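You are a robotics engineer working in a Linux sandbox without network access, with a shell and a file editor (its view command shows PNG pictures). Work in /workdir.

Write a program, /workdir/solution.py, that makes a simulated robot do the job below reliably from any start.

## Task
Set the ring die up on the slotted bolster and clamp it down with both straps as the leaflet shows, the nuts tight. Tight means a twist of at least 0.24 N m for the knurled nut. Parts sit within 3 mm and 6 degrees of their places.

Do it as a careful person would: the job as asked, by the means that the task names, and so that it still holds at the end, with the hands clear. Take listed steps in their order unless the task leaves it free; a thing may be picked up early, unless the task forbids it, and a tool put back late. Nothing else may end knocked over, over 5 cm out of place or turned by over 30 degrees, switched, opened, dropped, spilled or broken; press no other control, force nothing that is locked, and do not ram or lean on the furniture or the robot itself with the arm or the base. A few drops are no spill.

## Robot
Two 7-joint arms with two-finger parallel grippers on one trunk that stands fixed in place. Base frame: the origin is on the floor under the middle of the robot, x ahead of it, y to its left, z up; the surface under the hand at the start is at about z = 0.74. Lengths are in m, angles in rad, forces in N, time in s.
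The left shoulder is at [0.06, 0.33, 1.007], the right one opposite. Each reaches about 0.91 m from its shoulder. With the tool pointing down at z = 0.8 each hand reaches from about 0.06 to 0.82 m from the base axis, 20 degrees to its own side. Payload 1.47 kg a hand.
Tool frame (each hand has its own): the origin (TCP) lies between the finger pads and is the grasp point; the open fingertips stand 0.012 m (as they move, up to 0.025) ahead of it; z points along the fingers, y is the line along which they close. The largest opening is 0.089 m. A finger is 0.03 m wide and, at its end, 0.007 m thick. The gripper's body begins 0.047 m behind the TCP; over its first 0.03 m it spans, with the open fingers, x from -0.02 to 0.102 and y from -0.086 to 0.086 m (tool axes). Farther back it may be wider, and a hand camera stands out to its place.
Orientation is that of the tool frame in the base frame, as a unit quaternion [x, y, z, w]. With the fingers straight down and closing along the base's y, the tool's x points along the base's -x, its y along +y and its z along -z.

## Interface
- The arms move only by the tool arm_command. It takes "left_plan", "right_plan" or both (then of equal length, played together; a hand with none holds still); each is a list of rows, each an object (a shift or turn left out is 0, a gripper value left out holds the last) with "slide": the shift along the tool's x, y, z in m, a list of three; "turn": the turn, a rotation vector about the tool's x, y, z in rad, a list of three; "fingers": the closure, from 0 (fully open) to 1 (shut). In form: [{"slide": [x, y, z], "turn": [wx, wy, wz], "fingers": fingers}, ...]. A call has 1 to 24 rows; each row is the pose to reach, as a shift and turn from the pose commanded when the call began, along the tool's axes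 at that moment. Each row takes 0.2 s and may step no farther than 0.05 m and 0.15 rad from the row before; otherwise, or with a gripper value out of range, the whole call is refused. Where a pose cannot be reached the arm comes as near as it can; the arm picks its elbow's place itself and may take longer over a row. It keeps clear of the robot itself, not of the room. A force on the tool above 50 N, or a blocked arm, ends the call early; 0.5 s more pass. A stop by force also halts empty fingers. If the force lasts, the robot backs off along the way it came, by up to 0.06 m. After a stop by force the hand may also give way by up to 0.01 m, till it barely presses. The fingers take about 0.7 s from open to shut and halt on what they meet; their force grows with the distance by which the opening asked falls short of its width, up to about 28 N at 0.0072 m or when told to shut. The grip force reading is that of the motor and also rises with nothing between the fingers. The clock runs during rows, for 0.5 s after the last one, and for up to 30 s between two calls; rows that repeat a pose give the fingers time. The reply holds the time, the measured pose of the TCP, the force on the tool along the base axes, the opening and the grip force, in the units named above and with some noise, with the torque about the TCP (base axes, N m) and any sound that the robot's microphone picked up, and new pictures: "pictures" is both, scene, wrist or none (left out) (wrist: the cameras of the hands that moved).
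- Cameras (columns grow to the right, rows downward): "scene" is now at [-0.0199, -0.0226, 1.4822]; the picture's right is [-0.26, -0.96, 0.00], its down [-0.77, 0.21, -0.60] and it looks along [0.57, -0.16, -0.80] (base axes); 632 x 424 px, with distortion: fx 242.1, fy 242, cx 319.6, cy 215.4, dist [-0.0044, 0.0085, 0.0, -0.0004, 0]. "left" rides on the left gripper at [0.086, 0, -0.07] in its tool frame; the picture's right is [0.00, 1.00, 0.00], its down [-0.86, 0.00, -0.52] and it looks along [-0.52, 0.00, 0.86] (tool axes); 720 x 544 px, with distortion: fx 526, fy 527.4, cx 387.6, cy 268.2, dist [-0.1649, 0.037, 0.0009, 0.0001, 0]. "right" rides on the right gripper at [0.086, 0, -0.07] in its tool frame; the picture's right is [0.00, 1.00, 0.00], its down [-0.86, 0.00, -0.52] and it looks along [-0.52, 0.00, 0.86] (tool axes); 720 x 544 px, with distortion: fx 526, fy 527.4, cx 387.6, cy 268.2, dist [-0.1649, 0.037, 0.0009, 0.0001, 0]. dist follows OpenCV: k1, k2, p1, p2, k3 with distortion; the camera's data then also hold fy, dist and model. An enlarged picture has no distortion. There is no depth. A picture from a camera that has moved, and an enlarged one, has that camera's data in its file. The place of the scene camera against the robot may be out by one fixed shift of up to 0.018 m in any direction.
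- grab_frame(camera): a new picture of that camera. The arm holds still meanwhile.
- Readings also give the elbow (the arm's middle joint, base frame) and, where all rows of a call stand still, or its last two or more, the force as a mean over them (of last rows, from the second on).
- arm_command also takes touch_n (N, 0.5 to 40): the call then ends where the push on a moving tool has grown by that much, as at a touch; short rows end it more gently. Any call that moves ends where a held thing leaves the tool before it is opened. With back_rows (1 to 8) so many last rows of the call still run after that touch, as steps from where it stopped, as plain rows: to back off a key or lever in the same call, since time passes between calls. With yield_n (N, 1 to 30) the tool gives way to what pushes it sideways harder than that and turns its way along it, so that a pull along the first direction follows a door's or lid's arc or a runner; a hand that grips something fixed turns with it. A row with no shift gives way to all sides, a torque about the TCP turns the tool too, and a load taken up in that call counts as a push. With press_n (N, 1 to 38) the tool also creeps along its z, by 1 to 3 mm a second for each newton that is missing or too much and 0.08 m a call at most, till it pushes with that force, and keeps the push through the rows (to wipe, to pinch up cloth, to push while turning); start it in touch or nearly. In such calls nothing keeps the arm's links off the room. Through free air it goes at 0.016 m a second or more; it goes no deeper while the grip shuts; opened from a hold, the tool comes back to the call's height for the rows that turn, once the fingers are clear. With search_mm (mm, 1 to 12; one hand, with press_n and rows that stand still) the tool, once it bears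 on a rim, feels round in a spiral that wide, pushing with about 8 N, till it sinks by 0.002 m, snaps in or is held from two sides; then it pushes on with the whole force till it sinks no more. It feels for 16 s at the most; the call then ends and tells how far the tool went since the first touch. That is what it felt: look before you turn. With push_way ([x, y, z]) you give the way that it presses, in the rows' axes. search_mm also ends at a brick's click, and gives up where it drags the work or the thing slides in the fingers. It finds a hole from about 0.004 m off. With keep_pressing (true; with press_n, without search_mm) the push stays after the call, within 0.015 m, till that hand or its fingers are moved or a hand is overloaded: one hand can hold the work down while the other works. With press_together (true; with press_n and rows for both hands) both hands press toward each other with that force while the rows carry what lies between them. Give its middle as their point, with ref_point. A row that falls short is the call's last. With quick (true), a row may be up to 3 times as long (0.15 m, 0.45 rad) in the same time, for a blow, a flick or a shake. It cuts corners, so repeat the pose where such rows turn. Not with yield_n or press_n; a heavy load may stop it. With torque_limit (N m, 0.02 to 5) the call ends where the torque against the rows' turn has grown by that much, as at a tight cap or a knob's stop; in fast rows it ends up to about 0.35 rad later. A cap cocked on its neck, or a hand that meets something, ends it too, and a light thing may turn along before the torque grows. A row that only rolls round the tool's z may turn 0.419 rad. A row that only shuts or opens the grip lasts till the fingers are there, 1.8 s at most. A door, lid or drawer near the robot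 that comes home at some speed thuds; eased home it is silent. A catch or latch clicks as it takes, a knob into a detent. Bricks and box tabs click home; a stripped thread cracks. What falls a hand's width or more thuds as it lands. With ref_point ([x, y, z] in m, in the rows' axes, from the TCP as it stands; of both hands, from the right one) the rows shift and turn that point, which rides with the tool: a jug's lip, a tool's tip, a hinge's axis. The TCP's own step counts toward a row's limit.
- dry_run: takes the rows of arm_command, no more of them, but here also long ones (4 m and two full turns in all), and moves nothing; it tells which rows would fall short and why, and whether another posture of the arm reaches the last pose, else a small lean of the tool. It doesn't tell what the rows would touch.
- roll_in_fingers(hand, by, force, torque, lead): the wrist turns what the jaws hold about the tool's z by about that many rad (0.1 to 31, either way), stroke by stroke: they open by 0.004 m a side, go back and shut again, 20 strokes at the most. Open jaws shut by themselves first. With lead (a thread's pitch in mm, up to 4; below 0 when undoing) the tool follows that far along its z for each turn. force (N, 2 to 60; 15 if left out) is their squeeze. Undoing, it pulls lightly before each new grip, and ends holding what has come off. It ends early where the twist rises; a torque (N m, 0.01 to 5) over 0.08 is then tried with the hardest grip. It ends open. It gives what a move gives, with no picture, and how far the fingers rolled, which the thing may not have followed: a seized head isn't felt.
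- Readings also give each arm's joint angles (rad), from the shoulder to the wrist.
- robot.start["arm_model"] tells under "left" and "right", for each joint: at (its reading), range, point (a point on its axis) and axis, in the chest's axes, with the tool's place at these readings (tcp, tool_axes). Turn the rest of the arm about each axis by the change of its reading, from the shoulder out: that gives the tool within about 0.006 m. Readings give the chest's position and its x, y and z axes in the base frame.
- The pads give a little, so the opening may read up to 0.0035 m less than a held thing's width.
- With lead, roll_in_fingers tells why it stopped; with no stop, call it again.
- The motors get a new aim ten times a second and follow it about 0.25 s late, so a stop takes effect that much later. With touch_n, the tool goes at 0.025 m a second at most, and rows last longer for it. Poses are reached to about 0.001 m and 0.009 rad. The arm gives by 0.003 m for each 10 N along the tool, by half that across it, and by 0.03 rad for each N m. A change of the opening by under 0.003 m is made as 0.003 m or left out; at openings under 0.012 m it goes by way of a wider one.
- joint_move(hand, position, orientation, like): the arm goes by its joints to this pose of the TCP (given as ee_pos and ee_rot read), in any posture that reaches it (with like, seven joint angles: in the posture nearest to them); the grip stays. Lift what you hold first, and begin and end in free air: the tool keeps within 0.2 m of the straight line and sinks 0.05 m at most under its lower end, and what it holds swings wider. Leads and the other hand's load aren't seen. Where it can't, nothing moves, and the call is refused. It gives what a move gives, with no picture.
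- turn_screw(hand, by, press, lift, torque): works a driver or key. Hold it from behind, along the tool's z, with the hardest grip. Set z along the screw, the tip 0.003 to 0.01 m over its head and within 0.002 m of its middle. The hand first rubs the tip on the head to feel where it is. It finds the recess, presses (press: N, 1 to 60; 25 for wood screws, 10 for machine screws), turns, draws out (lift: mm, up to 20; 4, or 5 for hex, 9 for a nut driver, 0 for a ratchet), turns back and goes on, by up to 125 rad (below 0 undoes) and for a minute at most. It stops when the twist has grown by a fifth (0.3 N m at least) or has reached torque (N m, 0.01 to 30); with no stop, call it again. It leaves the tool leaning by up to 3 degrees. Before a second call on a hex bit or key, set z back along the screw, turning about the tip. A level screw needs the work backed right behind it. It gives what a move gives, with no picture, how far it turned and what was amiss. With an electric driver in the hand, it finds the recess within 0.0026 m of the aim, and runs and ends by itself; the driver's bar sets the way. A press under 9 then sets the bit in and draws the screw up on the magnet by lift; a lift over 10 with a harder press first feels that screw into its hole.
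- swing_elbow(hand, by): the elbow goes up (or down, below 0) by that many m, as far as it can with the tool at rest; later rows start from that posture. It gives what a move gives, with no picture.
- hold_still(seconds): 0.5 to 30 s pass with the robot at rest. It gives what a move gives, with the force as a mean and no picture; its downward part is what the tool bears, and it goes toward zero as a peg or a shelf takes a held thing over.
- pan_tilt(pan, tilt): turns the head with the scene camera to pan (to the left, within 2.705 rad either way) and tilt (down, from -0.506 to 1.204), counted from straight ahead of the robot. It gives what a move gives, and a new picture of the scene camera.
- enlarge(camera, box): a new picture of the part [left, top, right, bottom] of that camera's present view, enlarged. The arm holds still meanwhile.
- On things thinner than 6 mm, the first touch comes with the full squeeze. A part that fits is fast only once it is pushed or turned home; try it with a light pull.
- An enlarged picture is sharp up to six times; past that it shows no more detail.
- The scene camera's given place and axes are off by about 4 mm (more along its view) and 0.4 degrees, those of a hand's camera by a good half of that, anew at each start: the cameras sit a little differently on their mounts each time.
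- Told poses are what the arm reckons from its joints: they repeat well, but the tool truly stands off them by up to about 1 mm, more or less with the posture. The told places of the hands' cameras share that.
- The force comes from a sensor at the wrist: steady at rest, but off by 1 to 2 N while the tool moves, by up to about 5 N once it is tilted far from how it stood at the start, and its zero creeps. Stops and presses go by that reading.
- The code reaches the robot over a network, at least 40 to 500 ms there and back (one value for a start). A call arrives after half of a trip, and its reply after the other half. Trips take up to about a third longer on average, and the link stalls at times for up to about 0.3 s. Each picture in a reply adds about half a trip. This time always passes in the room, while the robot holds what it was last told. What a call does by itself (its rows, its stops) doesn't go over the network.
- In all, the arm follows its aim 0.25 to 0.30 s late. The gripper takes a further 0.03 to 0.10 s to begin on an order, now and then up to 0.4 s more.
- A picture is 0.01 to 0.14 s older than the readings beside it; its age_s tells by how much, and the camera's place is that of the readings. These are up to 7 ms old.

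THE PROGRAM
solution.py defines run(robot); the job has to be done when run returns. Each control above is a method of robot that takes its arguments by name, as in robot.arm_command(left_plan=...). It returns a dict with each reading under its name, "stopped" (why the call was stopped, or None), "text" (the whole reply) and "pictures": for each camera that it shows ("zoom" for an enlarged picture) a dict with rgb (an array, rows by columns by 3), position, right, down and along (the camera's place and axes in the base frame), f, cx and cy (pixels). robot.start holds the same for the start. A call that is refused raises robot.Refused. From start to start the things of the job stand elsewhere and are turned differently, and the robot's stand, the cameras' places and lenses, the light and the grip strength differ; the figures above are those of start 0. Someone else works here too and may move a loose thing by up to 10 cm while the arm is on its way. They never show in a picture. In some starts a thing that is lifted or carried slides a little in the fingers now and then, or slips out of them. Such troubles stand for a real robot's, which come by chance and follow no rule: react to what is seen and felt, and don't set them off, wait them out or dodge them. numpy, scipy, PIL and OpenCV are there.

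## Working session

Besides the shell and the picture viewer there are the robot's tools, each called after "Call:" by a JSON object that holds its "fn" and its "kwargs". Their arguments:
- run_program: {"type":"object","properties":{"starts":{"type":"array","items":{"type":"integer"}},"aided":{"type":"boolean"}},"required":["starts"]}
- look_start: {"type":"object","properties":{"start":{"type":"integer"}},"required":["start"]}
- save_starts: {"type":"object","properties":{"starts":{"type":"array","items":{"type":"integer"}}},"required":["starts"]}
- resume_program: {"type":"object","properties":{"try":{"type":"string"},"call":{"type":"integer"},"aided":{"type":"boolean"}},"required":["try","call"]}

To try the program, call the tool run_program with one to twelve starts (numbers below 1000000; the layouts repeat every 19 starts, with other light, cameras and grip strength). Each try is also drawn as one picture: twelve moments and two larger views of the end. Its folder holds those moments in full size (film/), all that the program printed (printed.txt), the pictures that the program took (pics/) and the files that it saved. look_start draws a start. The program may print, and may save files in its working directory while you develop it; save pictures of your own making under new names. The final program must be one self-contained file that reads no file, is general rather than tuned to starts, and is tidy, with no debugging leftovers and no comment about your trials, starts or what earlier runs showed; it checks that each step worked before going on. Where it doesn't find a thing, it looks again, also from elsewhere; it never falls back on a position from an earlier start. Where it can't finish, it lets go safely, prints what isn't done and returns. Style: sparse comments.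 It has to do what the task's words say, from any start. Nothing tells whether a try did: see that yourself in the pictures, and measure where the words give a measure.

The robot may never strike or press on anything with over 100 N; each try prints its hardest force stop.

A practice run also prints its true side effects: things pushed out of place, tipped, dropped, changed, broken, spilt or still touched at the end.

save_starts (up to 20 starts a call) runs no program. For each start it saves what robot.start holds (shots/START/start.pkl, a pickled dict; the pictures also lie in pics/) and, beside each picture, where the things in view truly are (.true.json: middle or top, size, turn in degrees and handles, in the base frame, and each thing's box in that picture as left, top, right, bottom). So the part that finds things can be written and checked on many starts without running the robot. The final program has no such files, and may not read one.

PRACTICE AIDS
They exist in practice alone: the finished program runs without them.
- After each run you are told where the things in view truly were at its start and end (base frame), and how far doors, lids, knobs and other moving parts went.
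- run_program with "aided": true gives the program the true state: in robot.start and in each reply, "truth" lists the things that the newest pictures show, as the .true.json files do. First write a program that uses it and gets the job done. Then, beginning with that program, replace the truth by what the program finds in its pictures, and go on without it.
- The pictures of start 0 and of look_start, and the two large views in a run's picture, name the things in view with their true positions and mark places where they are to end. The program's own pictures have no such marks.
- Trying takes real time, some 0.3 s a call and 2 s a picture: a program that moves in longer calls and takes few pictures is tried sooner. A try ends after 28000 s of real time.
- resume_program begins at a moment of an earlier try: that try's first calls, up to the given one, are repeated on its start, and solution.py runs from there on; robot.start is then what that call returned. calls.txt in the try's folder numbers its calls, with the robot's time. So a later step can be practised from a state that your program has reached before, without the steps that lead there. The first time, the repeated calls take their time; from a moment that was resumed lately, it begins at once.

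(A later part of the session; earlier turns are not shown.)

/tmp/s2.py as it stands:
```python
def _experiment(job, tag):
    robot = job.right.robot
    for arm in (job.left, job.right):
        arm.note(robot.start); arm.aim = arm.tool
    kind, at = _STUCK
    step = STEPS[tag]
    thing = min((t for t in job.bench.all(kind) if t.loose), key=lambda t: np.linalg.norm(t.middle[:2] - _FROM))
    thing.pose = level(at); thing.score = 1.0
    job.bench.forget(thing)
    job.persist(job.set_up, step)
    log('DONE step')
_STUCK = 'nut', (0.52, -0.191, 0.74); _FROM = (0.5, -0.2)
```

```bash
cd /workdir; ./build.sh resume 040_start141 430 /tmp/s2.py; sed -n 325,385p src/e_job.py; cat src/d_arm.py
```

```text
1886 solution.py
            goal = free_spot(arm, bench)
            with bench.trying(goal):
                self.hover(arm, goal, 0.07, 0.035)
                self.look(arm)
                bare = bench.ground_at(apply(goal @ arm.hold, thing.shape.corners)).min() > 0
                if turn == 3 or (bare and clearance(goal, arm.boxes(arm.gap + 0.01), bench.cloud(thing)) > 5 * MM):
                    self.travel(arm, raised(goal, 0.04))
                    break
        arm.feel(raised(goal, -8 * MM), 4, 0.01)
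        log('put down', (arm.tool - goal)[:3, 3] * 1e3, 'lean', lean_of(goal) * 10, arm.wrist(goal))  #dev
        if not arm.holds():
            raise Trouble(f'the {thing.kind} has slipped out')
        self.release(arm)
        thing.pose = bench.settled(thing.kind, thing.pose, 0.03, TIPS_BACK + 0.1)
        self.look(arm, thing)

    def relay(self, thing):
        """Move a thing to a free spot with whichever hand takes it best; False where neither can."""
        ways = [(choose_grasp(arm, thing, self.bench, True), arm) for arm in (self.right, self.left)]
        grasp, arm = max(ways, key=lambda way: way[0].merit - 1.5 * MM * (way[1] is self.left))
        log('relay', thing.kind, arm.hand, grasp.room * 1e3)  #dev
        if grasp.room < 1 * MM:
            return False
        if arm is self.left:
            self.travel(self.right, PARKED['right'])
            if not arm.gauged:
                self.gauge_left()
        self.pick(arm, thing, True)
        self.put_down(arm)
        if arm is self.left:
            self.travel(arm, PARKED['left'])
        return True

    def drag(self, thing):
        """Draw a thing that leaves the fingers no room a little way along under their tips."""
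        arm, bench = self.right, self.bench
        if (plan := choose_drag(arm, thing, bench)) is None:
            return
        pose, way = plan
        bench.awkward.append(frame(thing.middle + way))
        self.travel(arm, raised(pose, 0.05), 0)
        if arm.feel(raised(pose, -4 * MM), 3, 0.01):
            pressed = raised(arm.tool, -3 * MM)
            log('drag', thing.kind, (arm.tool - pose)[:3, 3] * 1e3, way * 1e3)  #dev
            arm.play([pressed] * 2)
            log(' pressed', (arm.tool - pose)[:3, 3] * 1e3, arm.reading('force'))  #dev
            arm.feel(shifted(arm.aim, way), 15, 0.02)
            log(' dragged', (arm.tool - pose)[:3, 3] * 1e3, arm.reading('force'))  #dev
            thing.pose, thing.score = shifted(thing.pose, way), 1.0
        bench.forget(thing)
        arm.go(raised(arm.aim, 0.06))

    def fetch(self, kind):
        """Take a loose thing of that kind in the right hand, moving it or its neighbours first where need be."""
        bench, arm = self.bench, self.right
        for turn in range(6):
            things = [thing for thing in bench.all(kind) if thing.loose]
            if not things:
                raise GraveTrouble(f'no {kind} was found')
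            thing = max(things, key=lambda thing: 1 if bench.astray(thing) else choose_grasp(arm, thing, bench).merit)
            if not bench.astray(thing) and choose_grasp(arm, thing, bench).room > 2 * MM:


# ---------------------------------------------------------------- arms

OPEN, HIGH, FAR_LEAN = 0.089, 1.07, 0.45
SHOULDERS = {'left': np.array([0.06, 0.33, 1.007]), 'right': np.array([0.06, -0.33, 1.007])}


def hand_pose(position, heading, lean=0.0):
    """Fingers down with the camera toward heading; a lean swings the fingertips to the camera's side."""
    return level(position, heading) @ frame(turn=(PI, 0, 0)) @ frame(turn=(0, lean, 0))


PARKED = {'left': hand_pose((0.33, 0.66, 1.12), 0), 'right': hand_pose((0.45, -0.48, 1.1), 0)}


def lean_of(pose):
    return turn_of(inverse(hand_pose((0, 0, 0), yaw_of(pose))) @ pose)


def hand_boxes(gap, load=None):
    """The hand as boxes that reach up from an end: middle x, y, half sizes x, y and the end's z (tool axes)."""
    inner, tip = gap / MM / 2, tip_depth(gap) / MM
    knuckle = 51 + 0.84 * inner
    boxes = [(0, 0, 37, 52, -47), (60, 0, 43, 20, -60), (-40, 0, 16, 20, -80),
             (0, 0, 50, 50, -100), (0, 0, 75, 75, -190)]
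    for outer, half, end in ((inner + 7, 15.5, tip), (inner + 13.5, 15.5, tip - 9),
                             ((inner + 13.5 + knuckle) / 2, 10, tip - 40), (knuckle, 10, tip - 50)):
        boxes += [(0, sign * (outer + inner) / 2, half, (outer - inner) / 2, end) for sign in (1, -1)]
    boxes = np.array(boxes) * MM
    if load is not None:
        low, high = load.min(0), load.max(0)
        boxes = np.vstack([boxes, [*(low + high)[:2] / 2, *(high - low)[:2] / 2, high[2]]])
    return boxes


def distances(pose, boxes, cloud):
    """For each point and box: how far the point lies beside the box, and how far beyond its end."""
    near = cloud[np.linalg.norm(cloud[:, :2] - apply(pose, (0, 0, -0.13))[:2], axis=1) < 0.17]
    q = apply(inverse(pose), near)[:, None]
    beside = np.maximum(abs(q[..., 0] - boxes[:, 0]) - boxes[:, 2], abs(q[..., 1] - boxes[:, 1]) - boxes[:, 3])
    return beside, q[..., 2] - boxes[:, 4]


def clearance(pose, boxes, cloud):
    return np.maximum(*distances(pose, boxes, cloud)).min(initial=1.0)


def lowest(pose, boxes):
    ends = apply(pose, boxes[:, [0, 1, 4]])[:, 2]
    return (ends - boxes[:, 2:4] @ abs(pose[2, :2])).min()


def lift_needed(pose, boxes, cloud, floor, margin):
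    lift = max(floor + margin - lowest(pose, boxes), 0.0)
    while (short := margin - clearance(raised(pose, lift), boxes, cloud)) > 0:
        lift += max(short, 2 * MM)
    return lift


class Arm:
    def __init__(self, robot, hand):
        self.robot, self.hand = robot, hand
        self.side = 1 if hand == 'right' else -1
        self.shoulder = SHOULDERS[hand]
        self.mount, self.gauged = np.eye(4), False  # how the camera sits off its told place
        self.thing = self.hold = None  # what the fingers hold, and its pose in the tool frame
        self.width, self.stuck = 0.0, False
        self.note(robot.start)
        self.aim = self.tool  # the pose last commanded, from which rows count

    def note(self, reply):
        self.reply = reply
        self.tool = frame(self.reading('ee_pos'), Rotation.from_quat(self.reading('ee_rot')).as_rotvec())
        self.gap = self.reading('finger_gap')
        return not reply['stopped']

    def call(self, control, **arguments):
        try:
            return self.note(getattr(self.robot, control)(**arguments))
        except self.robot.Refused as refusal:
            raise Trouble(f'the {self.hand} arm refused a move: {refusal}') from refusal

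    def reading(self, name):
        return self.reply[f'{self.hand}_{name}']

    @property
    def twist(self):
        return self.reading('moment')[2]

    def boxes(self, gap=None):
        load = None if self.thing is None else apply(self.hold, self.thing.shape.corners)
        return hand_boxes(max(self.gap, gap or 0), load)

    def bearing(self, position):
        return np.arctan2(position[1] - self.shoulder[1], position[0] - self.shoulder[0])

    def wrist(self, pose):
        return wrap(self.bearing(pose[:3, 3]) - yaw_of(pose))

    def spare(self, pose):
        """How much farther the arm could stretch."""
        along = pose[:3, 2]
        wrist = pose[:3, 3] - 0.247 * along - self.shoulder
        wrist -= 0.076 * unit(np.cross(np.cross(along, wrist), along))
        return 0.638 - np.linalg.norm(wrist)

    def reaches(self, pose):
        lean, wrist, back = lean_of(pose)[1], abs(self.wrist(pose)), apply(pose, (0, 0, -0.25))
        # A far lean away from the shoulder would pass the wrist's dead point and swing the elbow out.
        if abs(lean) > FAR_LEAN and not (1.2 * (lean > 0) <= wrist < 2.2 and -0.5 < self.side * back[1] < 0.3):
            return False
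        nearest = min(np.linalg.norm((back - shoulder)[:2]) for shoulder in SHOULDERS.values())
        return self.spare(pose) > 0 and wrist < 2.6 and nearest > 0.185

    def works_at(self, pose):
        return self.reaches(pose) and self.reaches(raised(pose, 0.07)) and self.reaches(pose @ frame((0, 0, -0.07)))

    def within(self, pose):
        """The pose, drawn toward the shoulder as far as need be."""
        while self.spare(pose) < 0:
            pose = shifted(pose, 2 * MM * unit((self.shoulder - pose[:3, 3]) * (1, 1, 0)))
        return pose

    def route(self, start, goal, step=0.045):
        """Poses along the straight line, turning the way round that the wrist allows."""
        start, goal = (np.r_[T[:3, 3], self.wrist(T), lean_of(T)] for T in (start, goal))
        count = max(1, np.ceil(np.linalg.norm((goal - start)[:3]) / step))
        while True:
            states = np.linspace(start, goal, int(count) + 1)
            poses = [hand_pose(s[:3], self.bearing(s) - s[3]) @ frame(turn=s[4:]) for s in states]
            if max(angle(inverse(a) @ b) for a, b in zip(poses, poses[1:])) < 3 * step:
                return poses[1:]
            count = np.ceil(1.2 * count)

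    def play(self, poses, gap=None, **options):
        """Run through the poses; False where the move was stopped."""
        for k in range(0, len(poses), 22):
            steps = [inverse(self.aim) @ pose for pose in poses[k:k + 22]]
            rows, last = [], np.zeros(3)
            for step in steps:
                turn = turn_of(step)
                last = turn - 2 * PI * unit(turn) * (np.linalg.norm(turn - last) > PI)
                rows.append({'slide': step[:3, 3].tolist(), 'turn': last.tolist()})
            if gap is not None:
                rows[0]['fingers'] = float(np.clip(1 - gap / OPEN, 0, 1))
            arrived = self.call('arm_command', **{self.hand + '_plan': rows}, **options)
            self.aim = self.aim @ frame(rows[-1]['slide'], rows[-1]['turn'])
            if not arrived or np.linalg.norm((self.tool - self.aim)[:3, 3]) > 0.012:
                self.aim = self.tool
                return False
        return True

    def go(self, *goals, gap=None):
        """Through free air from one goal to the next."""
        poses = [self.aim]
        for goal in goals:
            poses += self.route(poses[-1], goal) + [goal]
        if not self.play(poses[1:], gap):
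            knocked = self.stopped_by('force') or self.stopped_by('block')
            self.stuck = not self.reply['stopped']
            raise (GraveTrouble if knocked else Trouble)(f'the {self.hand} arm {self.reply["stopped"] or "fell short"}')
        error = inverse(self.aim) @ self.tool
        shift, turn = error[:3, 3], turn_of(error)
        share = 1 if np.linalg.norm(shift) > 1.6 * MM or np.linalg.norm(turn) > 0.012 else 0.3
        self.aim = self.aim @ frame(share * shift, share * turn)

    def feel(self, goal, force, speed, first=()):
        """Move (by way of the first poses) toward the goal till the push has grown by force; True at a touch."""
        start = [self.aim, *first][-1]
        way, turn = goal[:3, 3] - start[:3, 3], turn_of(inverse(start) @ goal)
        count = int(max(np.linalg.norm(way) / (0.2 * speed), np.linalg.norm(turn) / 0.05)) + 1
        poses = [shifted(start, way * t) @ frame(turn=turn * t) for t in np.arange(1, count + 1) / count]
        return not self.play([*first, *poses], touch_n=force)

    def roll(self, start, by, step, gap, **options):
        """Set the fingers, then roll round the tool's z from that pose."""
        turns = np.linspace(0, by, int(abs(by) / step) + 2)
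        return self.play([start @ level((0, 0, 0), turn) for turn in [*turns, by]], gap, **options)

    def grip(self, gap):
        self.play([self.aim], gap)

    def pinches(self):
        return self.reading('finger_force') > 5 and self.gap > 3 * MM

    def holds(self):
        return self.thing is not None and self.pinches() and self.gap > self.width - 6 * MM

    def stopped_by(self, cause):
        return cause in (self.reply['stopped'] or '')

    def jump(self, pose):
        like = [self.side * self.bearing(pose[:3, 3]), 0, 0, 1.7, 0, 1.4, self.side * self.wrist(pose)]
        arrived = self.call('joint_move', hand=self.hand, position=pose[:3, 3].tolist(), like=[float(a) for a in like],
                            orientation=Rotation.from_matrix(pose[:3, :3]).as_quat().tolist())
        self.aim = pose if arrived else self.tool

    def unwind(self):
        """Where the wrist has flipped over or the upper arm has wound round, take the usual posture again high up."""
        joints = self.reading('joint angles')
        flipped, wound = joints[5] < 0, abs(joints[2]) > 0.75 and self.thing is None
        if (flipped or wound) and np.linalg.norm(lean_of(self.tool)) < FAR_LEAN:
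            high = self.within(hand_pose((*self.tool[:2, 3], HIGH), yaw_of(self.tool)))
            outward = 0.4 * flipped * np.array([np.sin(self.wrist(high)), np.cos(self.wrist(high)), 0])
            self.play(self.route(self.aim, high @ frame(turn=outward)))
            with suppress(Trouble):
                self.jump(high)

    def get_clear(self, floor):
        """From where a move fell short: up by whichever way the arm can go, and by the joints to its rest."""
        self.stuck = False
        for way in ((0, 0, 1), (0, -self.side, 1), (1, 0, 1), (-1, 0, 1)):
            if (rise := floor + 0.2 - self.tool[2, 3]) > 0.01:
                self.feel(shifted(self.aim, rise * np.array(way)), 10, 0.025)
        if self.tool[2, 3] > floor + 0.17:
            self.jump(PARKED[self.hand])

    def look(self):
        self.play([self.aim], pictures='wrist')
        return View(self.reply['pictures'][self.hand], self.tool, self.gap, self.mount)
```

Call:
{"fn": "resume_program", "kwargs": {"try": "040_start141", "call": 489, "aided": true}}

```text
start 141: the program ran to its end; ended at 1685 s after 142 calls; force stops 0; side effects: none; picture: runs/043_start141/film.png
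truly, at the start (base frame, m): die holder middle [0.475, -0.188, 0.749], turned -180.0 degrees; ring die middle [0.561, -0.329, 0.754], turned 61.0 degrees; tee bolt middle [0.677, -0.202, 0.776], turned -115.0 degrees; heel block middle [0.688, -0.036, 0.75], turned -179.0 degrees; clamp strap middle [0.426, -0.068, 0.746], turned -10.0 degrees; thick washer middle [0.413, 0.019, 0.744], turned 75.0 degrees; tee bolt middle [0.585, -0.381, 0.776], turned 174.0 degrees; heel block middle [0.696, -0.151, 0.75], turned -60.0 degrees; clamp strap middle [0.43, -0.338, 0.746], turned 116.0 degrees; thick washer middle [0.647, -0.328, 0.744], turned 126.0 degrees; knurled nut middle [0.588, 0.101, 0.749], turned 148.0 degrees; knurled nut middle [0.554, -0.466, 0.749], turned -52.0 degrees; clip carton middle [0.468, 0.22, 0.749], turned 0.0 degrees; tag carton middle [0.578, 0.22, 0.749], turned 0.0 degrees; slotted bolster middle [0.589, -0.16, 0.76], turned -90.0 degrees; brown mailer right inner wall middle [0.512, 0.291, 0.741], turned to 0.0 degrees (shut 90.0, open 0.0)
truly, at the end (base frame, m): die holder middle [0.598, -0.16, 0.777], turned -90.0 degrees; ring die middle [0.598, -0.16, 0.782], turned -46.0 degrees; tee bolt middle [0.598, -0.088, 0.785], turned 177.0 degrees; heel block middle [0.598, -0.054, 0.775], turned -90.0 degrees; clamp strap middle [0.598, -0.09, 0.792], turned -90.0 degrees; thick washer middle [0.598, -0.232, 0.802], turned 7.0 degrees; tee bolt middle [0.598, -0.232, 0.785], turned 87.0 degrees; heel block middle [0.598, -0.266, 0.775], turned -90.0 degrees; clamp strap middle [0.598, -0.232, 0.792], turned 90.0 degrees; thick washer middle [0.598, -0.088, 0.802], turned 144.0 degrees; knurled nut middle [0.598, -0.088, 0.815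], turned 75.0 degrees; knurled nut middle [0.598, -0.232, 0.815], turned -35.0 degrees; slotted bolster middle [0.589, -0.16, 0.76], turned -90.0 degrees; leaflet middle [0.876, -0.288, 0.873], turned -82.0 degrees; tag carton middle [0.578, 0.22, 0.749], turned 0.0 degrees; clip carton middle [0.468, 0.22, 0.749], turned 0.0 degrees
truly, parts that move: brown mailer right inner wall turns from 90 (shut) to 0 (open) degrees: 0 at the start, 0 to 0 on the way, 0 at the end; brown mailer left front ear turns from 90 (shut) to 0 (open) degrees: -0 at the start, -0 to -0 on the way, -0 at the end; brown mailer left wall top turns from 90 (shut) to 0 (open) degrees: 0 at the start, 0 to 0 on the way, 0 at the end; brown mailer left inner wall turns from 90 (shut) to 0 (open) degrees: 0 at the start, 0 to 0 on the way, 0 at the end; brown mailer left outer wall turns from 90 (shut) to 0 (open) degrees: -0 at the start, -0 to -0 on the way, -0 at the end; brown mailer right wall top turns from 90 (shut) to 0 (open) degrees: 0 at the start, 0 to 0 on the way, 0 at the end
Trying again: the right arm stopped in row 19 (right hand): the held thing left the tool; the commanded pose is now the measured one.
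572 p125 DONE step
```

```bash
cd /workdir; cat runs/043_start141/log.txt | cut -c1-200
```

```text
430 p102 lost nut [ 520. -191.  740.]
434 p104 found nut [ 519.6 -191.1  756.7] [-7.7 -6.4  0. ] 0.68
434 p104 relay nut right -3.38
436 p105 see nut [-0.1  1.5 -0.2] [-7.7 -6.3  0.4] 0.76
436 p105 relay nut right -2.97
438 p106 see nut [ 0.  -1.3 -0. ] [-7.7 -6.4  0.3] 0.85
441 p106 drag nut [ 0.6  0.4 -0.6] [-28.   0.   0.]
442 p106  pressed [ 1.1  0.5 -0.4] [-2.4 -0.3  6.3]
443 p106  dragged [-27.1  -0.2  -0.6] [-2.  -0.6  5.8]
443 p106 lost nut [ 498.5 -185.2  756.5]
446 p107 found nut [ 496.8 -201.6  749.2] [  0.  -0. -10.] 0.89
446 p107 relay nut right 6.00
448 p108 see nut [-0.   0.9  0.4] [  0.1  -0.2 -10. ] 0.86
451 p108 grip nut room 6.00 gap 32.80 lean [ 0.  -5.6 -0. ] -2.18
456 p109 put down [0.2 0.1 0.9] lean [ 0.  10.3 -0. ] -1.24
459 p110 see nut [0.4 3.4 0. ] [-0.7 10.   0. ] 0.11
459 p110 lost nut [ 427.  -145.4  756.8]
459 p110 found nut [ 452.  -126.6  756.7] [ 1.2 -9.9  0. ] 0.71
459 p110 relay nut right 6.00
463 p111 see nut [-0.1 -0.6  0.5] [ 1.2 -9.9 -0.2] 0.76
466 p111 grip nut room 6.00 gap 33.10 lean [ 0.  -5.6  0. ] 1.90
470 p112 put down [ 0.4 -0.2  0.7] lean [ 0.   6.1 -0. ] 1.87
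473 p113 turned over nut 0.86 0.93
473 p113 see nut [-1.1 -1.2  0. ] [  0.  -0. -10.] 0.93
473 p113 relay nut right 6.00
475 p114 see nut [ 0.1 -0.1  0.3] [ -0.1   0.2 -10. ] 0.89
478 p114 grip nut room 6.00 gap 33.50 lean [ 0.  -5.6 -0. ] 1.65
479 p114 TROUBLE the right arm stopped in row 19 (right hand): the held thing left the tool; the commanded pose is now the measured one
479 p114 lost nut [442.6 -97.8 771.4]
483 p115 found nut [434.7 -87.9 749.2] [  0.   0. -10.] 0.80
483 p115 relay nut right 6.00
485 p116 see nut [ 0.3 -0.9  0.5] [ -0.1   0.3 -10. ] 0.90
488 p116 grip nut room 6.00 gap 33.10 lean [ 0.  -5.6 -0. ] 1.94
492 p117 put down [0.9 0.  0.7] lean [ 0.  10.4 -0. ] 1.98
495 p118 see nut [ 2.1 -0.5  0. ] [ 2.5 -9.7  0. ] 0.83
495 p118 relay nut right 6.00
497 p119 see nut [-0.1  0.4  0.1] [ 2.7 -9.6  0. ] 0.84
500 p119 grip nut room 6.00 gap 33.50 lean [ 0.  -5.6 -0. ] 1.90
504 p120 put down [0.9 0.  0.6] lean [-0.  6.  0.] 1.90
507 p121 see nut [-4.8  1.8  0. ]  0.93
509 p122 see nut [-0.2  0.2  0. ]  0.91
512 p122 grip nut room 6.00 gap 32.80 lean [0. 0. 0.] 2.06
513 p123  in hand [0.5 0.4] -0.02 0.84 32.80
515 p124  in hand [-0.   0.2] -0.04 0.92 32.80
515 p124  guide [-71.5   9.2   8. ] 0.65
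517 p124  down [-0.3  0.3  8.3] [0. 0.] [-1.1 -0.1  0. ] 32.80
518 p124  stroke 0.41 37.69 False False [-2.2  1.1  0.5] 32.80
522 p124  stroke 5.20 37.69 False False [-0.2  1.5  0.3] 32.80
526 p124  stroke 10.01 37.69 False False [-1.1  0.3  0.4] 33.50
530 p124  stroke 14.81 37.69 False False [-1.5 -0.4  0.3] 34.10
534 p124  stroke 19.61 37.69 False False [-1.1  0.  -0.1] 34.10
538 p124  stroke 24.41 37.69 False False [-1.1 -0.5  0.2] 33.50
542 p124  stroke 29.21 37.69 False False [-0.8  0.9  0. ] 33.10
546 p124  stroke 34.01 37.69 False False [-0.7  1.2  0.1] 32.80
550 p124  stroke 34.69 37.69 False False [-0.3  1.3  1.9] 33.10
555 p124  stroke 38.00 37.69 True True [0.  2.2 1.1] 33.50
569 p124  twist 0.43 grip 28.00 0.00 0.19 0.24 0.31 0.43 0.45
572 p125  sits nut [0.6 0.5 0. ] [0. 0. 0.] 0.90
572 p125 DONE step
572 p125 real time 689.39 cpu 23.71
```

```bash
cd /workdir; sed -n 262,326p src/e_job.py; cat runs/042_start137/log.txt | cut -c1-160 | head -50
```

```text
        self.bench.take_in(overviews)

    def gauge_left(self):
        arm, bolster = self.left, self.bench.bolster
        place = bolster.pose[:3, 3] + (0, 0, 0.17)
        self.travel(arm, hand_pose(place - 0.08 * unit(place - arm.shoulder) * (1, 1, 0), PI / 2))
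        mount, _, support = calibrate([arm.look()], bolster.pose, 0.3 * MM, 0.3 * MM)
        log('cal left', support, mount[:3, 3] * 1e3, turn_of(mount) * 1e3)  #dev
        if support > 0.4:
            arm.mount, arm.gauged = mount, True

    # ------------------------------------------------------------ taking things

    def pick(self, arm, thing, any_way=False):
        """Look at a thing from close by till the best grasp stays the same, and take it so."""
        last = None
        for turn in range(4):
            grasp = choose_grasp(arm, thing, self.bench, any_way)
            if grasp.room < 0:
                raise Trouble(f'there is no room for the fingers at the {thing.kind}')
            with self.bench.trying(grasp.pose):
                if turn == 3 or (turn and alike(grasp.pose, last)):
                    return self.seize(arm, thing, grasp)
                self.hover(arm, grasp.pose, 0.07, 0.035, grasp.gap)
            self.look(arm, thing)
            if thing not in self.bench.things or not (any_way or thing.upright):
                raise Trouble(f'the {thing.kind} does not lie as it did')
            last = grasp.pose

    def seize(self, arm, thing, grasp):
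        self.travel(arm, grasp.pose @ frame((0, 0, -0.065)), grasp.gap)
        if arm.feel(grasp.pose, 6, 0.02) and np.linalg.norm((arm.tool - grasp.pose)[:3, 3]) > 2 * MM:
            raise Trouble(f'the fingers met something at the {thing.kind}')
        arm.grip(0)
        log('grip', thing.kind, 'room', grasp.room * 1e3, 'gap', arm.gap * 1e3, 'lean', lean_of(grasp.pose) * 10, arm.wrist(grasp.pose))  #dev
        if not -5 * MM < arm.gap - grasp.width < 2.5 * MM:
            raise Trouble(f'the {thing.kind} is not between the fingers')
        arm.thing, arm.hold, arm.width = thing, closed_on(arm.tool, grasp, thing), arm.gap
        thing.score = 1.0

    def in_hand(self, arm, view, hold, allowed):
        """How the picture shows the held thing in the tool frame, which must be near the given hold."""
        kind = arm.thing.kind
        spread = (3 * MM, 0.5 * MM, 0, 0, 0, 0.1 if kind == 'bolt' else 0.002)
        seen, support, _ = fit([view], arm.thing.shape, arm.tool @ hold, spread, 2 * MM, axes=arm.tool)
        seen = inverse(arm.tool) @ seen
        log(' in hand', (seen - hold)[:2, 3] * 1e3, turn_of(seen @ inverse(hold))[2] * 1e3, support, arm.gap * 1e3)  #dev
        if not arm.holds() or support < 0.4 or np.linalg.norm((seen - hold)[:3, 3]) > allowed:
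            raise Trouble(f'the {kind} is not held as it should be')
        if kind == 'bolt':
            arm.hold[:3, :3] = seen[:3, :3]
        return seen

    def release(self, arm):
        thing, arm.thing = arm.thing, None
        thing.pose, thing.views = arm.tool @ arm.hold, []
        arm.play([arm.tool], min(arm.gap + 0.01, OPEN))
        arm.go(arm.aim @ frame((0, 0, -0.07)))
        return thing

    def put_down(self, arm):
        bench, thing = self.bench, arm.thing
        for turn in range(4):
            goal = free_spot(arm, bench)
            with bench.trying(goal):
141 p37 lost heel [ 523. -271.  770.]
145 p39   cand [ 522.8 -271.1  779.7] [ 0.2 -1.5  9.9] 0.75 1.57 True True True False
145 p39   cand [ 522.8 -271.1  779.7] [ 0.2 -1.5  9.9] 0.75 1.57 True True True False
145 p39   cand [ 522.8 -271.1  779.7] [ 0.2 -1.5  9.9] 0.75 1.57 True True True False
145 p39   cand [ 522.8 -271.1  779.7] [ 0.2 -1.5  9.9] 0.75 1.57 True True True False
145 p39   cand [ 522.9 -271.1  779.8] [ 0.1 -1.4  9.9] 0.75 1.57 True True True False
145 p39   cand [ 522.5 -270.   779.3] [9.9 0.1 1.4] 0.51 1.56 True True True False
145 p39 tracked heel [ 522.8 -271.1  779.7] [ 0.2 -1.5  9.9] 0.75
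145 p39 relay heel right 3.00
147 p40 see heel [0.2 0.2 0.4] [ 0.1 -1.3  9.9] 0.72
147 p40 TROUBLE there is no room for the fingers at the heel
149 p40 relay heel right -1.07
151 p41 see heel [0.2 0.4 0.5] [ 0.1 -1.2  9.9] 0.83
151 p41 relay heel right -2.53
153 p42 see heel [-0.1 -0.1 -0.1] [ 0.1 -1.1  9.9] 0.64
156 p42 drag heel [ 0.6  0.  -1.7] [-10.7 -25.9   0. ]
157 p42  pressed [ 0.8  0.2 -1.9] [-3.4  0.1  4.8]
158 p42  dragged [-10.7 -25.9  -5. ] [-1.1  0.2 -0.7]
158 p42 lost heel [ 512.3 -295.   770.2]
163 p44   cand [ 522.4 -271.1  780. ] [-0.3 -1.1  9.9] 0.78 1.63 True True True False
163 p44   cand [ 523.  -270.6  778.9] [10.   0.1 -0.4] 0.55 1.54 True True True False
163 p44   cand [ 522.4 -271.1  780. ] [-0.3 -1.2  9.9] 0.78 1.63 True True True False
163 p44   cand [ 523.1 -276.5  772.4] [ 0.1 -9.8 -1.9] 0.53 1.22 True True True False
163 p44 tracked heel [ 522.4 -271.1  780. ] [-0.3 -1.2  9.9] 0.78
163 p44 relay heel right -2.49
165 p45 see heel [ 0.1 -0.1  0.1] [-0.4 -0.9 10. ] 0.82
165 p45 relay heel right -2.25
168 p45 drag heel [-0.  -0.2 -1.7] [-28.   0.   0.]
169 p45  pressed [ 0.7  0.3 -2.3] [-3.5  0.5  4.5]
170 p45  dragged [-27.9  -0.2  -3.8] [-0.6  0.3  1.9]
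170 p45 lost heel [ 494.8 -270.   769.7]
175 p47   cand [ 521.6 -270.1  779.9] [-0.5 -0.7 10. ] 0.79 1.65 True True True False
175 p47   cand [ 521.6 -270.1  779.9] [-0.5 -0.7 10. ] 0.78 1.66 True True True False
175 p47   cand [ 521.6 -270.1  779.9] [-0.5 -0.7 10. ] 0.78 1.65 True True True False
175 p47   cand [ 522.1 -269.9  778.9] [10.   0.2 -0.4] 0.53 1.53 True True True False
175 p47   cand [ 522.3 -263.2  773.7] [ -0.  -10.   -0.1] 0.59 1.20 True True True False
175 p47   cand [ 522.1 -269.9  778.9] [-10.   -0.1   0.4] 0.54 1.55 True True True False
175 p47 tracked heel [ 521.6 -270.1  779.9] [-0.5 -0.7 10. ] 0.79
175 p47 relay heel right -2.24
177 p48 see heel [ 0.7 -0.3 -0. ] [-0.7 -0.5 10. ] 0.75
177 p48 relay heel right -2.41
179 p49 see heel [0.1 0.1 0.1] [-0.7 -0.6 10. ] 0.86
182 p49 drag heel [ 0.6 -0.  -1.9] [-10.7 -25.9   0. ]
183 p49  pressed [ 0.6  0.1 -2.1] [-2.4 -0.9  4.8]
184 p49  dragged [-11.4 -26.2  -4.5] [-1.3  0.3 -0.6]
184 p49 lost heel [ 512.2 -295.4  769.5]
189 p51   cand [ 522.5 -270.4  779.7] [-0.  -0.8 10. ] 0.78 1.60 True True True False
189 p51   cand [ 522.5 -270.4  779.7] [-0.  -0.8 10. ] 0.79 1.61 True True True False
189 p51   cand [ 522.6 -270.2  779.9] [-0.1 -0.7 10. ] 0.76 1.67 True True True False
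189 p51   cand [ 520.9 -276.2  772. ] [-0.1  9.9  1.4] 0.54 1.25 True True True False
```

```bash
cd /workdir; cat src/c_bench.py
```

```text
# ---------------------------------------------------------------- what stands on the bench

COUNT = {'bolster': 1, 'bolt': 2, 'holder': 1, 'die': 1, 'heel': 2, 'strap': 2, 'washer': 2, 'nut': 2}
GUIDE = {'die': 'holder', 'strap': 'bolt', 'washer': 'bolt', 'nut': 'bolt'}  # what a thing goes into or over
WARM = ('holder', 'heel', 'nut')
LEAFLET_WIDTH, LEAFLET_LENGTH, LEAFLET_LEAN = 420, 327, 0.63
CELL = 3 * MM
GRID = np.stack(np.meshgrid(np.arange(0.12, 1.05, CELL), np.arange(-0.75, 0.55, CELL), indexing='ij'), -1)
TILE = 40


def resting(kind, turn):
    """A thing turned so, with its middle over the origin and its lowest corner level with it."""
    pose = frame(turn=turn)
    corners = apply(pose, SHAPES[kind].corners)
    return shifted(pose, -np.append(corners.mean(0)[:2], corners[:, 2].min()))


def attitudes(kind, tilts):
    axes = [(0, 1, 0), (1, 0, 0)] if SYMMETRY[kind] == PI else [(0, 1, 0)]
    turns = [tilt * np.array(axis) for tilt in tilts for axis in axes[:1 if tilt == PI else 2]]
    return [np.eye(4)] + [resting(kind, turn) for turn in turns]


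# how far things are tilted when they lie fallen on the bench, and when they lean on something
FALLEN = {'bolt': [PI / 2 + 0.095], 'die': [PI / 2], 'nut': [PI / 2, PI], 'heel': [PI / 2], 'holder': [PI]}
LOOK_ALIKE = {'nut': PI, 'heel': PI / 2, 'holder': PI}  # turned over by that much, they look much the same
UNLIKE_ENDS = ('bolt', 'holder', 'nut')
LEANING = {kind: [0.4, 0.8, 1.2, PI / 2] + [2, 2.5, PI] * (kind in UNLIKE_ENDS) for kind in COUNT}


class Thing:
    def __init__(self, kind, pose, views=(), score=0.0):
        self.kind, self.shape, self.pose = kind, SHAPES[kind], pose
        self.views, self.score = list(views), score  # the pictures that gave the pose, and how well
        self.seated = False

    @property
    def body(self):
        return self.shape, self.pose

    @property
    def middle(self):
        return apply(self.pose, (0, 0, HEIGHT[self.kind] / 2))

    @property
    def loose(self):
        return not self.seated and self.kind != 'bolster'

    @property
    def upright(self):
        return self.pose[2, 2] > 0.99


class Colours:
    """A view's pixels sorted into the blue bench top, grey steel, and warm brass and paint."""

    def __init__(self, view, blue):
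        image = cv2.GaussianBlur(view.image, (0, 0), 1.0)
        chroma = image[..., 2] - image[..., 0]
        fingers = view.cover_mask([view.fingers], 6)
        if blue is None:
            blue = np.percentile(chroma[~fingers], 80)
        like = abs(chroma - blue) < 0.12
        self.blue = np.median(chroma[like]) if like.mean() > 0.1 else blue
        self.warmth = self.blue - chroma
        self.green = image[..., 1] - (image[..., 0] + image[..., 2]) / 2
        self.light = image.mean(2)
        self.bare = (self.warmth < 0.17) & ~fingers
        self.warm = (self.warmth > 0.62) & ~fingers
        self.grey = ~self.bare & ~self.warm & ~fingers

    def like(self, kind):
        return self.warm if kind in WARM else self.grey

    def suit(self, kind, mask):
        if not mask.any():
            return False
        if kind not in WARM:
            return self.grey[mask].mean() > 0.4 and self.warm[mask].mean() < 0.4
        warm = mask & self.warm
        glare = self.light[mask] > 5.35
        return (self.warm[mask] | glare).mean() > 0.55 and warm.sum() > 0.05 * mask.sum() and \
            (np.median(self.green[warm]) < 0.11) == (kind == 'heel')


def candidates(view, kind, rest, z, wanted, most):
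    """The poses near the wanted pixels at which the outline of a thing, resting so on level z, best lies on edges."""
    shape = SHAPES[kind]
    corners = apply(rest, shape.corners)
    middle = corners.mean(0)
    size = max(np.linalg.norm(np.ptp(corners[:, :2], axis=0)), 0.055)
    zoom = min(1.0, 65 / size / view.scale(view.spot(view.centre, z)))
    pad = 4 * TILE
    windows = sliding_window_view(np.pad(view.directions(zoom), pad), (TILE, TILE))[..., ::2, ::2]
    period = SYMMETRY[kind] if abs(rest[2, 2]) > 0.99 else 2 * PI
    yaws = np.arange(0, max(period, 0.01) - 0.001, PI / 30)
    step, matches, best = TILE / zoom, [], []
    for u, v in product(np.arange(0, view.size[0], step), np.arange(0, view.size[1], step)):
        centre = np.array([u, v]) + step / 2
        (left, top), (right, bottom) = np.clip([centre - 0.75 * step, centre + 0.75 * step], 0, None).astype(int)
        if wanted[top:bottom, left:right].mean() < 0.03:
            continue
        place = view.spot(centre, z + middle[2])
        found = []
        for yaw in yaws:
            pose = level(place, yaw) @ shifted(rest, -middle)
            points, tangents = shape.seen_from(apply(inverse(pose), view.eye))
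            keep = slice(None, None, len(points) // 90 + 1)
            pixels, ahead = view.project(apply(pose, [points[keep], points[keep] + MM * tangents[keep]]))
            across = -(unit(ahead - pixels) @ (1, 1j)) ** 2
            at = np.clip(np.round((pixels + 0.5) * zoom - 0.5).astype(int) + pad - TILE // 2,
                         0, np.array(windows.shape[1::-1]) - 1)
            score = (across.conj().astype(np.complex64)[:, None, None] * windows[at[:, 1], at[:, 0]]).real.mean(0)
            found.append((score.max(), np.unravel_index(score.argmax(), score.shape), pose))
        score, (row, column), pose = max(found, key=lambda match: match[0])
        if score > 0.27:
            moved = view.spot(centre + (2 * np.array([column, row]) - TILE // 2) / zoom, place[2])
            matches.append((score, shifted(pose, moved - place)))
    for _, pose in sorted(matches, key=lambda match: -match[0]):
        if all(apart(pose, other) > 0.008 for other in best):
            best.append(pose)
    return best[:most]


class Bench:
    def __init__(self, bolster=None):
        self.z = bolster.pose[2, 3] if bolster else 0.74
        self.things = [bolster] if bolster else []
        self.boards = []  # the leaflet, as a shape and its pose
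        self.blue = None
        self.doubtful = []  # matches too weak to be trusted while there is more to look at
        self.lost = []  # where things were last known that are not there any more
        self.awkward = []  # hand poses that have failed
        self.ground = np.zeros(GRID.shape[:2], np.int8)  # 1 bare, -1 taken, 0 not seen
        self.once_bare = self.ground > 0
        self.beyond = self.ground < 0  # past the bench's edges

    def all(self, kind):
        return [thing for thing in self.things if thing.kind == kind]

    @property
    def bolster(self):
        return self.all('bolster')[0]

    def missing(self):
        return [kind for kind, count in COUNT.items() if len(self.all(kind)) < count]

    def bodies(self, *without):
        return [thing.body for thing in self.things if thing not in without] + self.boards

    @contextmanager
    def trying(self, pose):
        try:
            yield
        except Trouble:
            self.awkward.append(pose)
            raise

    def failures(self, pose, roughly=1):
        return sum(alike(pose, other, roughly) for other in self.awkward)

    def cloud(self, *without):
        return np.vstack([np.zeros((0, 3))] + [apply(pose, shape.cloud) for shape, pose in self.bodies(*without)])

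    def cells(self, height=0.0):
        return np.dstack([GRID, np.full(self.ground.shape, self.z + height)])

    def index(self, points):
        index = np.round((points[:, :2] - GRID[0, 0]) / CELL).astype(int)
        return tuple(np.clip(index, 0, np.array(self.ground.shape) - 1).T)

    def ground_at(self, points):
        return self.ground[self.index(points)]

    def room(self, without):
        """For each cell, how far the bench top is bare round it."""
        free = (self.ground > 0).astype(np.uint8)
        free[self.index(self.cloud(without))] = 0
        return cv2.distanceTransform(free, cv2.DIST_L2, 5) * CELL

    def clutter(self):
        """Whatever else is not bare bench top, taken to be as high as a small carton."""
        return self.cells(0.02)[cv2.erode((self.ground < 0).astype(np.uint8), np.ones((2, 2))) > 0]

    def astray(self, thing):
        """Whether a loose thing has fallen over or lies on something."""
        return thing.loose and not (thing.upright and thing.pose[2, 3] < self.z + 4 * MM)

    def settled(self, kind, pose, within=4 * MM, tips=0.14):
        """The pose with the upper of two like ends on top, and brought down to the bench where it is that near."""
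        if pose[2, 2] < -0.2 and kind not in UNLIKE_ENDS:
            pose = pose @ frame((0, 0, HEIGHT[kind]), (PI, 0, 0))
        over = SHAPES[kind].bottom(pose) - self.z
        if over > within:
            return pose
        return level((*pose[:2, 3], self.z), yaw_of(pose)) if pose[2, 2] > np.cos(tips) else raised(pose, -over)

    def judge(self, view, colours, kind, pose, hidden):
        """Fit a thing to the picture and score it by its edges, colour and surroundings."""
        seen, support, share = fit_bolster(view, pose, self.bodies()) if kind == 'bolster' else \
            fit([view], SHAPES[kind], pose, ON_BENCH, 3 * MM, self.bodies())
        thing = Thing(kind, seen, [view])
        if support < 0.33 or share < 0.6 or not view.overlooks(thing.middle):
            return thing
        scale = view.scale(thing.middle)
        inner, near, far = (view.cover_mask([thing.body], round(grow * scale)) for grow in (0, 3 * MM, 7 * MM))
        around = far & ~near & ~hidden
        if around.any() and colours.suit(kind, inner & ~hidden):
            thing.score = support * np.sqrt(share) * min(1, colours.bare[around].mean() / 0.9) ** 2
        thing.pose = sighted(view, seen, kind, pose[2, 3])
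        return thing

    def detect(self, view, colours, kinds, fallen=False):
        hidden = view.cover_mask([view.fingers] + self.bodies(), 4)
        free = ~hidden & (cv2.dilate(colours.bare.astype(np.uint8), np.ones((31, 31))) > 0)
        return [self.judge(view, colours, kind, pose, hidden)
                for kind in kinds for rest in attitudes(kind, FALLEN.get(kind, []) * fallen)
                for pose in candidates(view, kind, rest, self.z, colours.like(kind) & free, 8)]

    def likely(self, thing):
        """Whether a thing lies where the bench has been seen bare, and so is not some carton or fitting."""
        return self.once_bare[self.index(apply(thing.pose, thing.shape.cloud))].mean() > 0.6

    def overlaps(self, thing, but=()):
        cloud = apply(thing.pose, np.vstack([thing.shape.cloud] + [block[0].mean(0) for block in thing.shape.blocks]))
        return any(depth(other.body, cloud) > 3 * MM for other in self.things if other.kind not in but)

    def borne(self, thing):
        cloud = apply(thing.pose, thing.shape.cloud)
        return cloud[:, 2].min() < self.z + MM or any(depth(body, cloud) > -5 * MM for body in self.bodies())

    def refuted(self, thing):
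        """Whether a like match has come to nothing at a close look."""
        return any(other.kind == thing.kind and other.score < 0.6 and other.pose[:3, 2] @ thing.pose[:3, 2] > 0.95
                   and np.linalg.norm(other.middle - thing.middle) < 0.015 for other in self.lost)

    def adopt(self, found, least=0.5):
        """Take on the good matches, and the fair ones that an earlier picture bears out."""
        for thing in sorted(found, key=lambda thing: -thing.score):
            again = any(other.kind == thing.kind and other.views != thing.views
                        and np.linalg.norm(other.middle - thing.middle) < 6 * MM for other in self.doubtful)
            if thing.score <= (0.35 if again and self.likely(thing) else least):
                if thing.score > 0.35 and not self.beyond[self.index(thing.middle[None])] and not self.refuted(thing):
                    self.doubtful.append(thing)
            elif thing.kind in self.missing() and not self.overlaps(thing):
                self.things.append(thing)
                log('found', thing.kind, thing.middle * 1e3, thing.pose[:3, 2] * 10, thing.score) if self.lost else 0  #dev

    def track_down(self, kind, views):
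        """Search the last picture for a thing in any attitude and at any height; the others must bear it out."""
        *others, view = views
        shape, colours, covers = SHAPES[kind], Colours(view, self.blue), self.bodies()
        small = [thing.body for thing in self.things if thing.kind != 'bolster']
        hidden = view.cover_mask([view.fingers] + small + self.boards, 2)
        rough = []
        for rest in attitudes(kind, LEANING[kind]):
            for pose in candidates(view, kind, rest, self.z + 0.025, colours.like(kind) & ~hidden, 4):
                pose = fit([view], shape, pose, ANY_WAY, 2 * MM)[0]
                foot = self.z + pose[2, 3] - shape.bottom(pose)
                seeing = [other for other in others if other.shows(apply(pose, shape.corners)).mean() > 0.5][-3:]
                poses = [sighted(view, pose, kind, foot + rise) for rise in np.arange(0, 75, 3) * MM]
                pose = max(poses, key=lambda pose: np.prod(agreement(seeing, shape, pose, covers, 1.2 * MM)))
                pose, support, share = fit(seeing + [view], shape, pose, ANY_WAY, 3 * MM, covers)
                thing = Thing(kind, pose, seeing + [view], support * np.sqrt(share))
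                if share > 1.2 and self.likely(thing):
                    rough.append(thing)
        best = Thing(kind, None, score=0.5)
        hosts = {'bolster', 'bolt', GUIDE.get(kind)} - {kind}  # what it may have fallen into or over
        for thing in sorted(rough, key=lambda thing: -thing.score)[:6]:
            pose, support, share = refit(thing.views, shape, thing.pose, covers)
            inner = view.cover_mask([(shape, pose)], 0) & ~hidden
            thing = Thing(kind, self.settled(kind, pose), thing.views, support)
            log('  cand', thing.middle * 1e3, thing.pose[:3, 2] * 10, support, share, colours.suit(kind, inner), self.likely(thing), self.borne(thing), self.overlaps(thing, hosts)) if support > 0.4 else 0  #dev
            if support > best.score and share > 1.2 and colours.suit(kind, inner) and self.likely(thing) \
                    and self.borne(thing) and not self.refuted(thing) and not self.overlaps(thing, hosts):
                best = thing
        if best.views:
            self.things.append(best)
            log('tracked', kind, best.middle * 1e3, best.pose[:3, 2] * 10, best.score)  #dev

    def forget(self, thing):
        log('lost', thing.kind, thing.pose[:3, 3] * 1e3)  #dev
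        self.things.remove(thing)
        self.lost.append(thing)
        self.doubtful = []

    def take_in(self, views):
        """Make out the bench from pictures that overlap."""
        self.blue = np.median([Colours(view, None).blue for view in views])
        colours = [Colours(view, self.blue) for view in views]
        for kinds in ([] if self.things else ['bolster'], [kind for kind in COUNT if kind != 'bolster']):
            self.adopt([thing for pair in zip(views, colours) for thing in self.detect(*pair, kinds)])
        for pair in zip(views, colours):
            self.chart(*pair)
        if self.all('bolster'):
            self.find_edges()
            self.find_leaflet()
            for pair in zip(views, colours):
                self.chart(*pair)

    def tell_sides(self, view, thing):
        middle = frame((0, 0, HEIGHT[thing.kind] / 2))
        other = thing.pose @ middle @ frame(turn=(0, LOOK_ALIKE[thing.kind], 0)) @ inverse(middle)
        other = raised(other, thing.shape.bottom(thing.pose) - thing.shape.bottom(other))
        now, turned = (fit([view], thing.shape, pose, ON_BENCH, 4 * MM, self.bodies(thing))[1]
                       for pose in (thing.pose, other))
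        if turned > max(now + 0.05, 0.6):
            log('turned over', thing.kind, now, turned)  #dev
            thing.pose = self.settled(thing.kind, other)

    def review(self, view, held=None, wanted=None):
        """Bring what is known up to date with a new picture."""
        colours = Colours(view, self.blue)
        if wanted is not None and wanted.kind in LOOK_ALIKE:
            self.tell_sides(view, wanted)
        for thing in [thing for thing in self.things if thing.loose and thing is not held]:
            covers = self.bodies(thing)
            corners = apply(thing.pose, thing.shape.corners)
            if thing is not wanted and (view.shows(corners, covers) & view.overlooks(corners)).mean() < 0.7:
                continue
            if self.astray(thing) and thing.views:
                views = thing.views[-2:] + [view]
                seen = fit(views, thing.shape, thing.pose, ANY_WAY, 4 * MM, covers)[0]
                seen, support = self.settled(thing.kind, seen), agreement([view], thing.shape, seen, covers)[0]
            else:
                views = [view]
                seen, support, _ = fit(views, thing.shape, thing.pose, ON_BENCH, 4 * MM, covers)
                seen = sighted(view, seen, thing.kind, thing.pose[2, 3])
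            inner = view.cover_mask([thing.body], 0) & ~view.cover_mask([view.fingers] + covers)
            gone = inner.any() and colours.bare[inner].mean() > 0.4
            closer = all(view.scale(thing.middle) > other.scale(thing.middle) for other in thing.views)
            log('see', thing.kind, (seen - thing.pose)[:3, 3] * 1e3, seen[:3, 2] * 10 if self.astray(thing) else '', support) if thing is wanted else 0  #dev
            if support < 0.42 and (gone or thing is wanted):
                self.forget(thing)
            elif support > 0.42 and (thing is wanted or closer):
                thing.pose, thing.views = seen, views
        self.adopt(self.detect(view, colours, [kind for kind in self.missing() if kind != 'bolster'], True))
        self.chart(view, colours)

    def chart(self, view, colours):
        cells = self.cells()
        pixels = view.project(cells)
        seen = view.inside(pixels) & view.overlooks(cells) & ((cells - view.eye) @ view.pose[:3, 2] > 0.05)
        grow = round(2.5 * MM * view.scale(view.spot(view.centre, self.z)))
        hidden = view.cover_mask([view.fingers] + self.bodies(), grow + 2)
        u, v = np.round(pixels[seen]).astype(int).T
        self.ground[seen] = np.where(colours.bare[v, u], 1, np.where(hidden[v, u], self.ground[seen].clip(0), -1))
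        for thing in self.things:
            if thing.shape.bottom(thing.pose) < self.z + 3 * MM:
                corners = apply(thing.pose, thing.shape.corners)
                hull = cv2.convexHull(np.round((corners[:, 1::-1] - GRID[0, 0, ::-1]) / CELL).astype(np.int32))
                cv2.fillConvexPoly(self.ground, hull, 1)
        self.ground[self.beyond] = -1
        self.once_bare = self.once_bare & ~self.beyond | (self.ground > 0)

    def find_edges(self):
        """The top ends, toward the robot and on its right, at the first line of cells that is largely not bare."""
        (row,), (column,) = self.index(self.bolster.middle[None])
        votes = np.where(self.ground < 0, -2, self.ground)
        near = np.flatnonzero(votes[:row, column - 80:column + 80].sum(1) < 0).max(initial=0)
        right = np.flatnonzero(votes[near:row + 50, :column].sum(0) < 0).max(initial=0)
        self.beyond[:] = True
        self.beyond[near:, right:] = False

    def find_leaflet(self):
        """It leans back from a long straight foot, at which the bare top ends."""
        backed = np.all([np.roll(self.ground, -k, 0) < (k > 3) for k in range(1, 16)], 0)
        foot = GRID[(self.ground > 0) & backed & (abs(GRID[..., 1] - self.bolster.pose[1, 3]) < 0.42)]
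        best = np.zeros((0, 3)), None
        for point, yaw in product(foot[::6], -PI / 2 + np.arange(-0.4, 0.4, 0.015)):
            line = level((*point, self.z), yaw)
            local = apply(inverse(line), np.c_[foot, np.full(len(foot), self.z)])
            local = local[(abs(local[:, 1]) < CELL) & (abs(local[:, 0]) < LEAFLET_WIDTH * MM)]
            if len(local) > len(best[0]):
                best = local, line
        local, line = best
        if len(local) * CELL > 0.1:
            along = np.median(local[:, 0]) + np.arange(-100, 101) * 4 * MM
            bare = self.ground_at(apply(line, np.c_[along, np.full(201, 0.012), np.zeros(201)])) > 0
            low = along[:100][bare[:100]].max(initial=along[0])
            high = along[100:][bare[100:]].min(initial=along[-1])
            low, high = max(low, high - LEAFLET_WIDTH * MM) if bare[100:].any() else low, \
                min(high, low + LEAFLET_WIDTH * MM) if bare[:100].any() else high
            low, high = min(low, local[:, 0].min()), max(high, local[:, 0].max())
            board = Shape(8.0).block(oblong((high - low) / MM + 20, 2), 0, LEAFLET_LENGTH)
            self.boards = [(board, line @ frame(((low + high) / 2, 0, 0), (-LEAFLET_LEAN, 0, 0)))]


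def sighted(view, pose, kind, z):
    """The pose slid along the line of sight to the height z."""
    ray = apply(pose, (0, 0, 0.7 * HEIGHT[kind] if kind != 'bolt' else 0.02)) - view.eye
    return shifted(pose, ray * (z - pose[2, 3]) / ray[2])


def depth(body, points):
    """How deep the points reach into a body."""
    shape, pose = body
    points = apply(inverse(pose), points)
    return max((offsets - points @ normals.T).min(1).max() for _, normals, offsets in shape.blocks)
```

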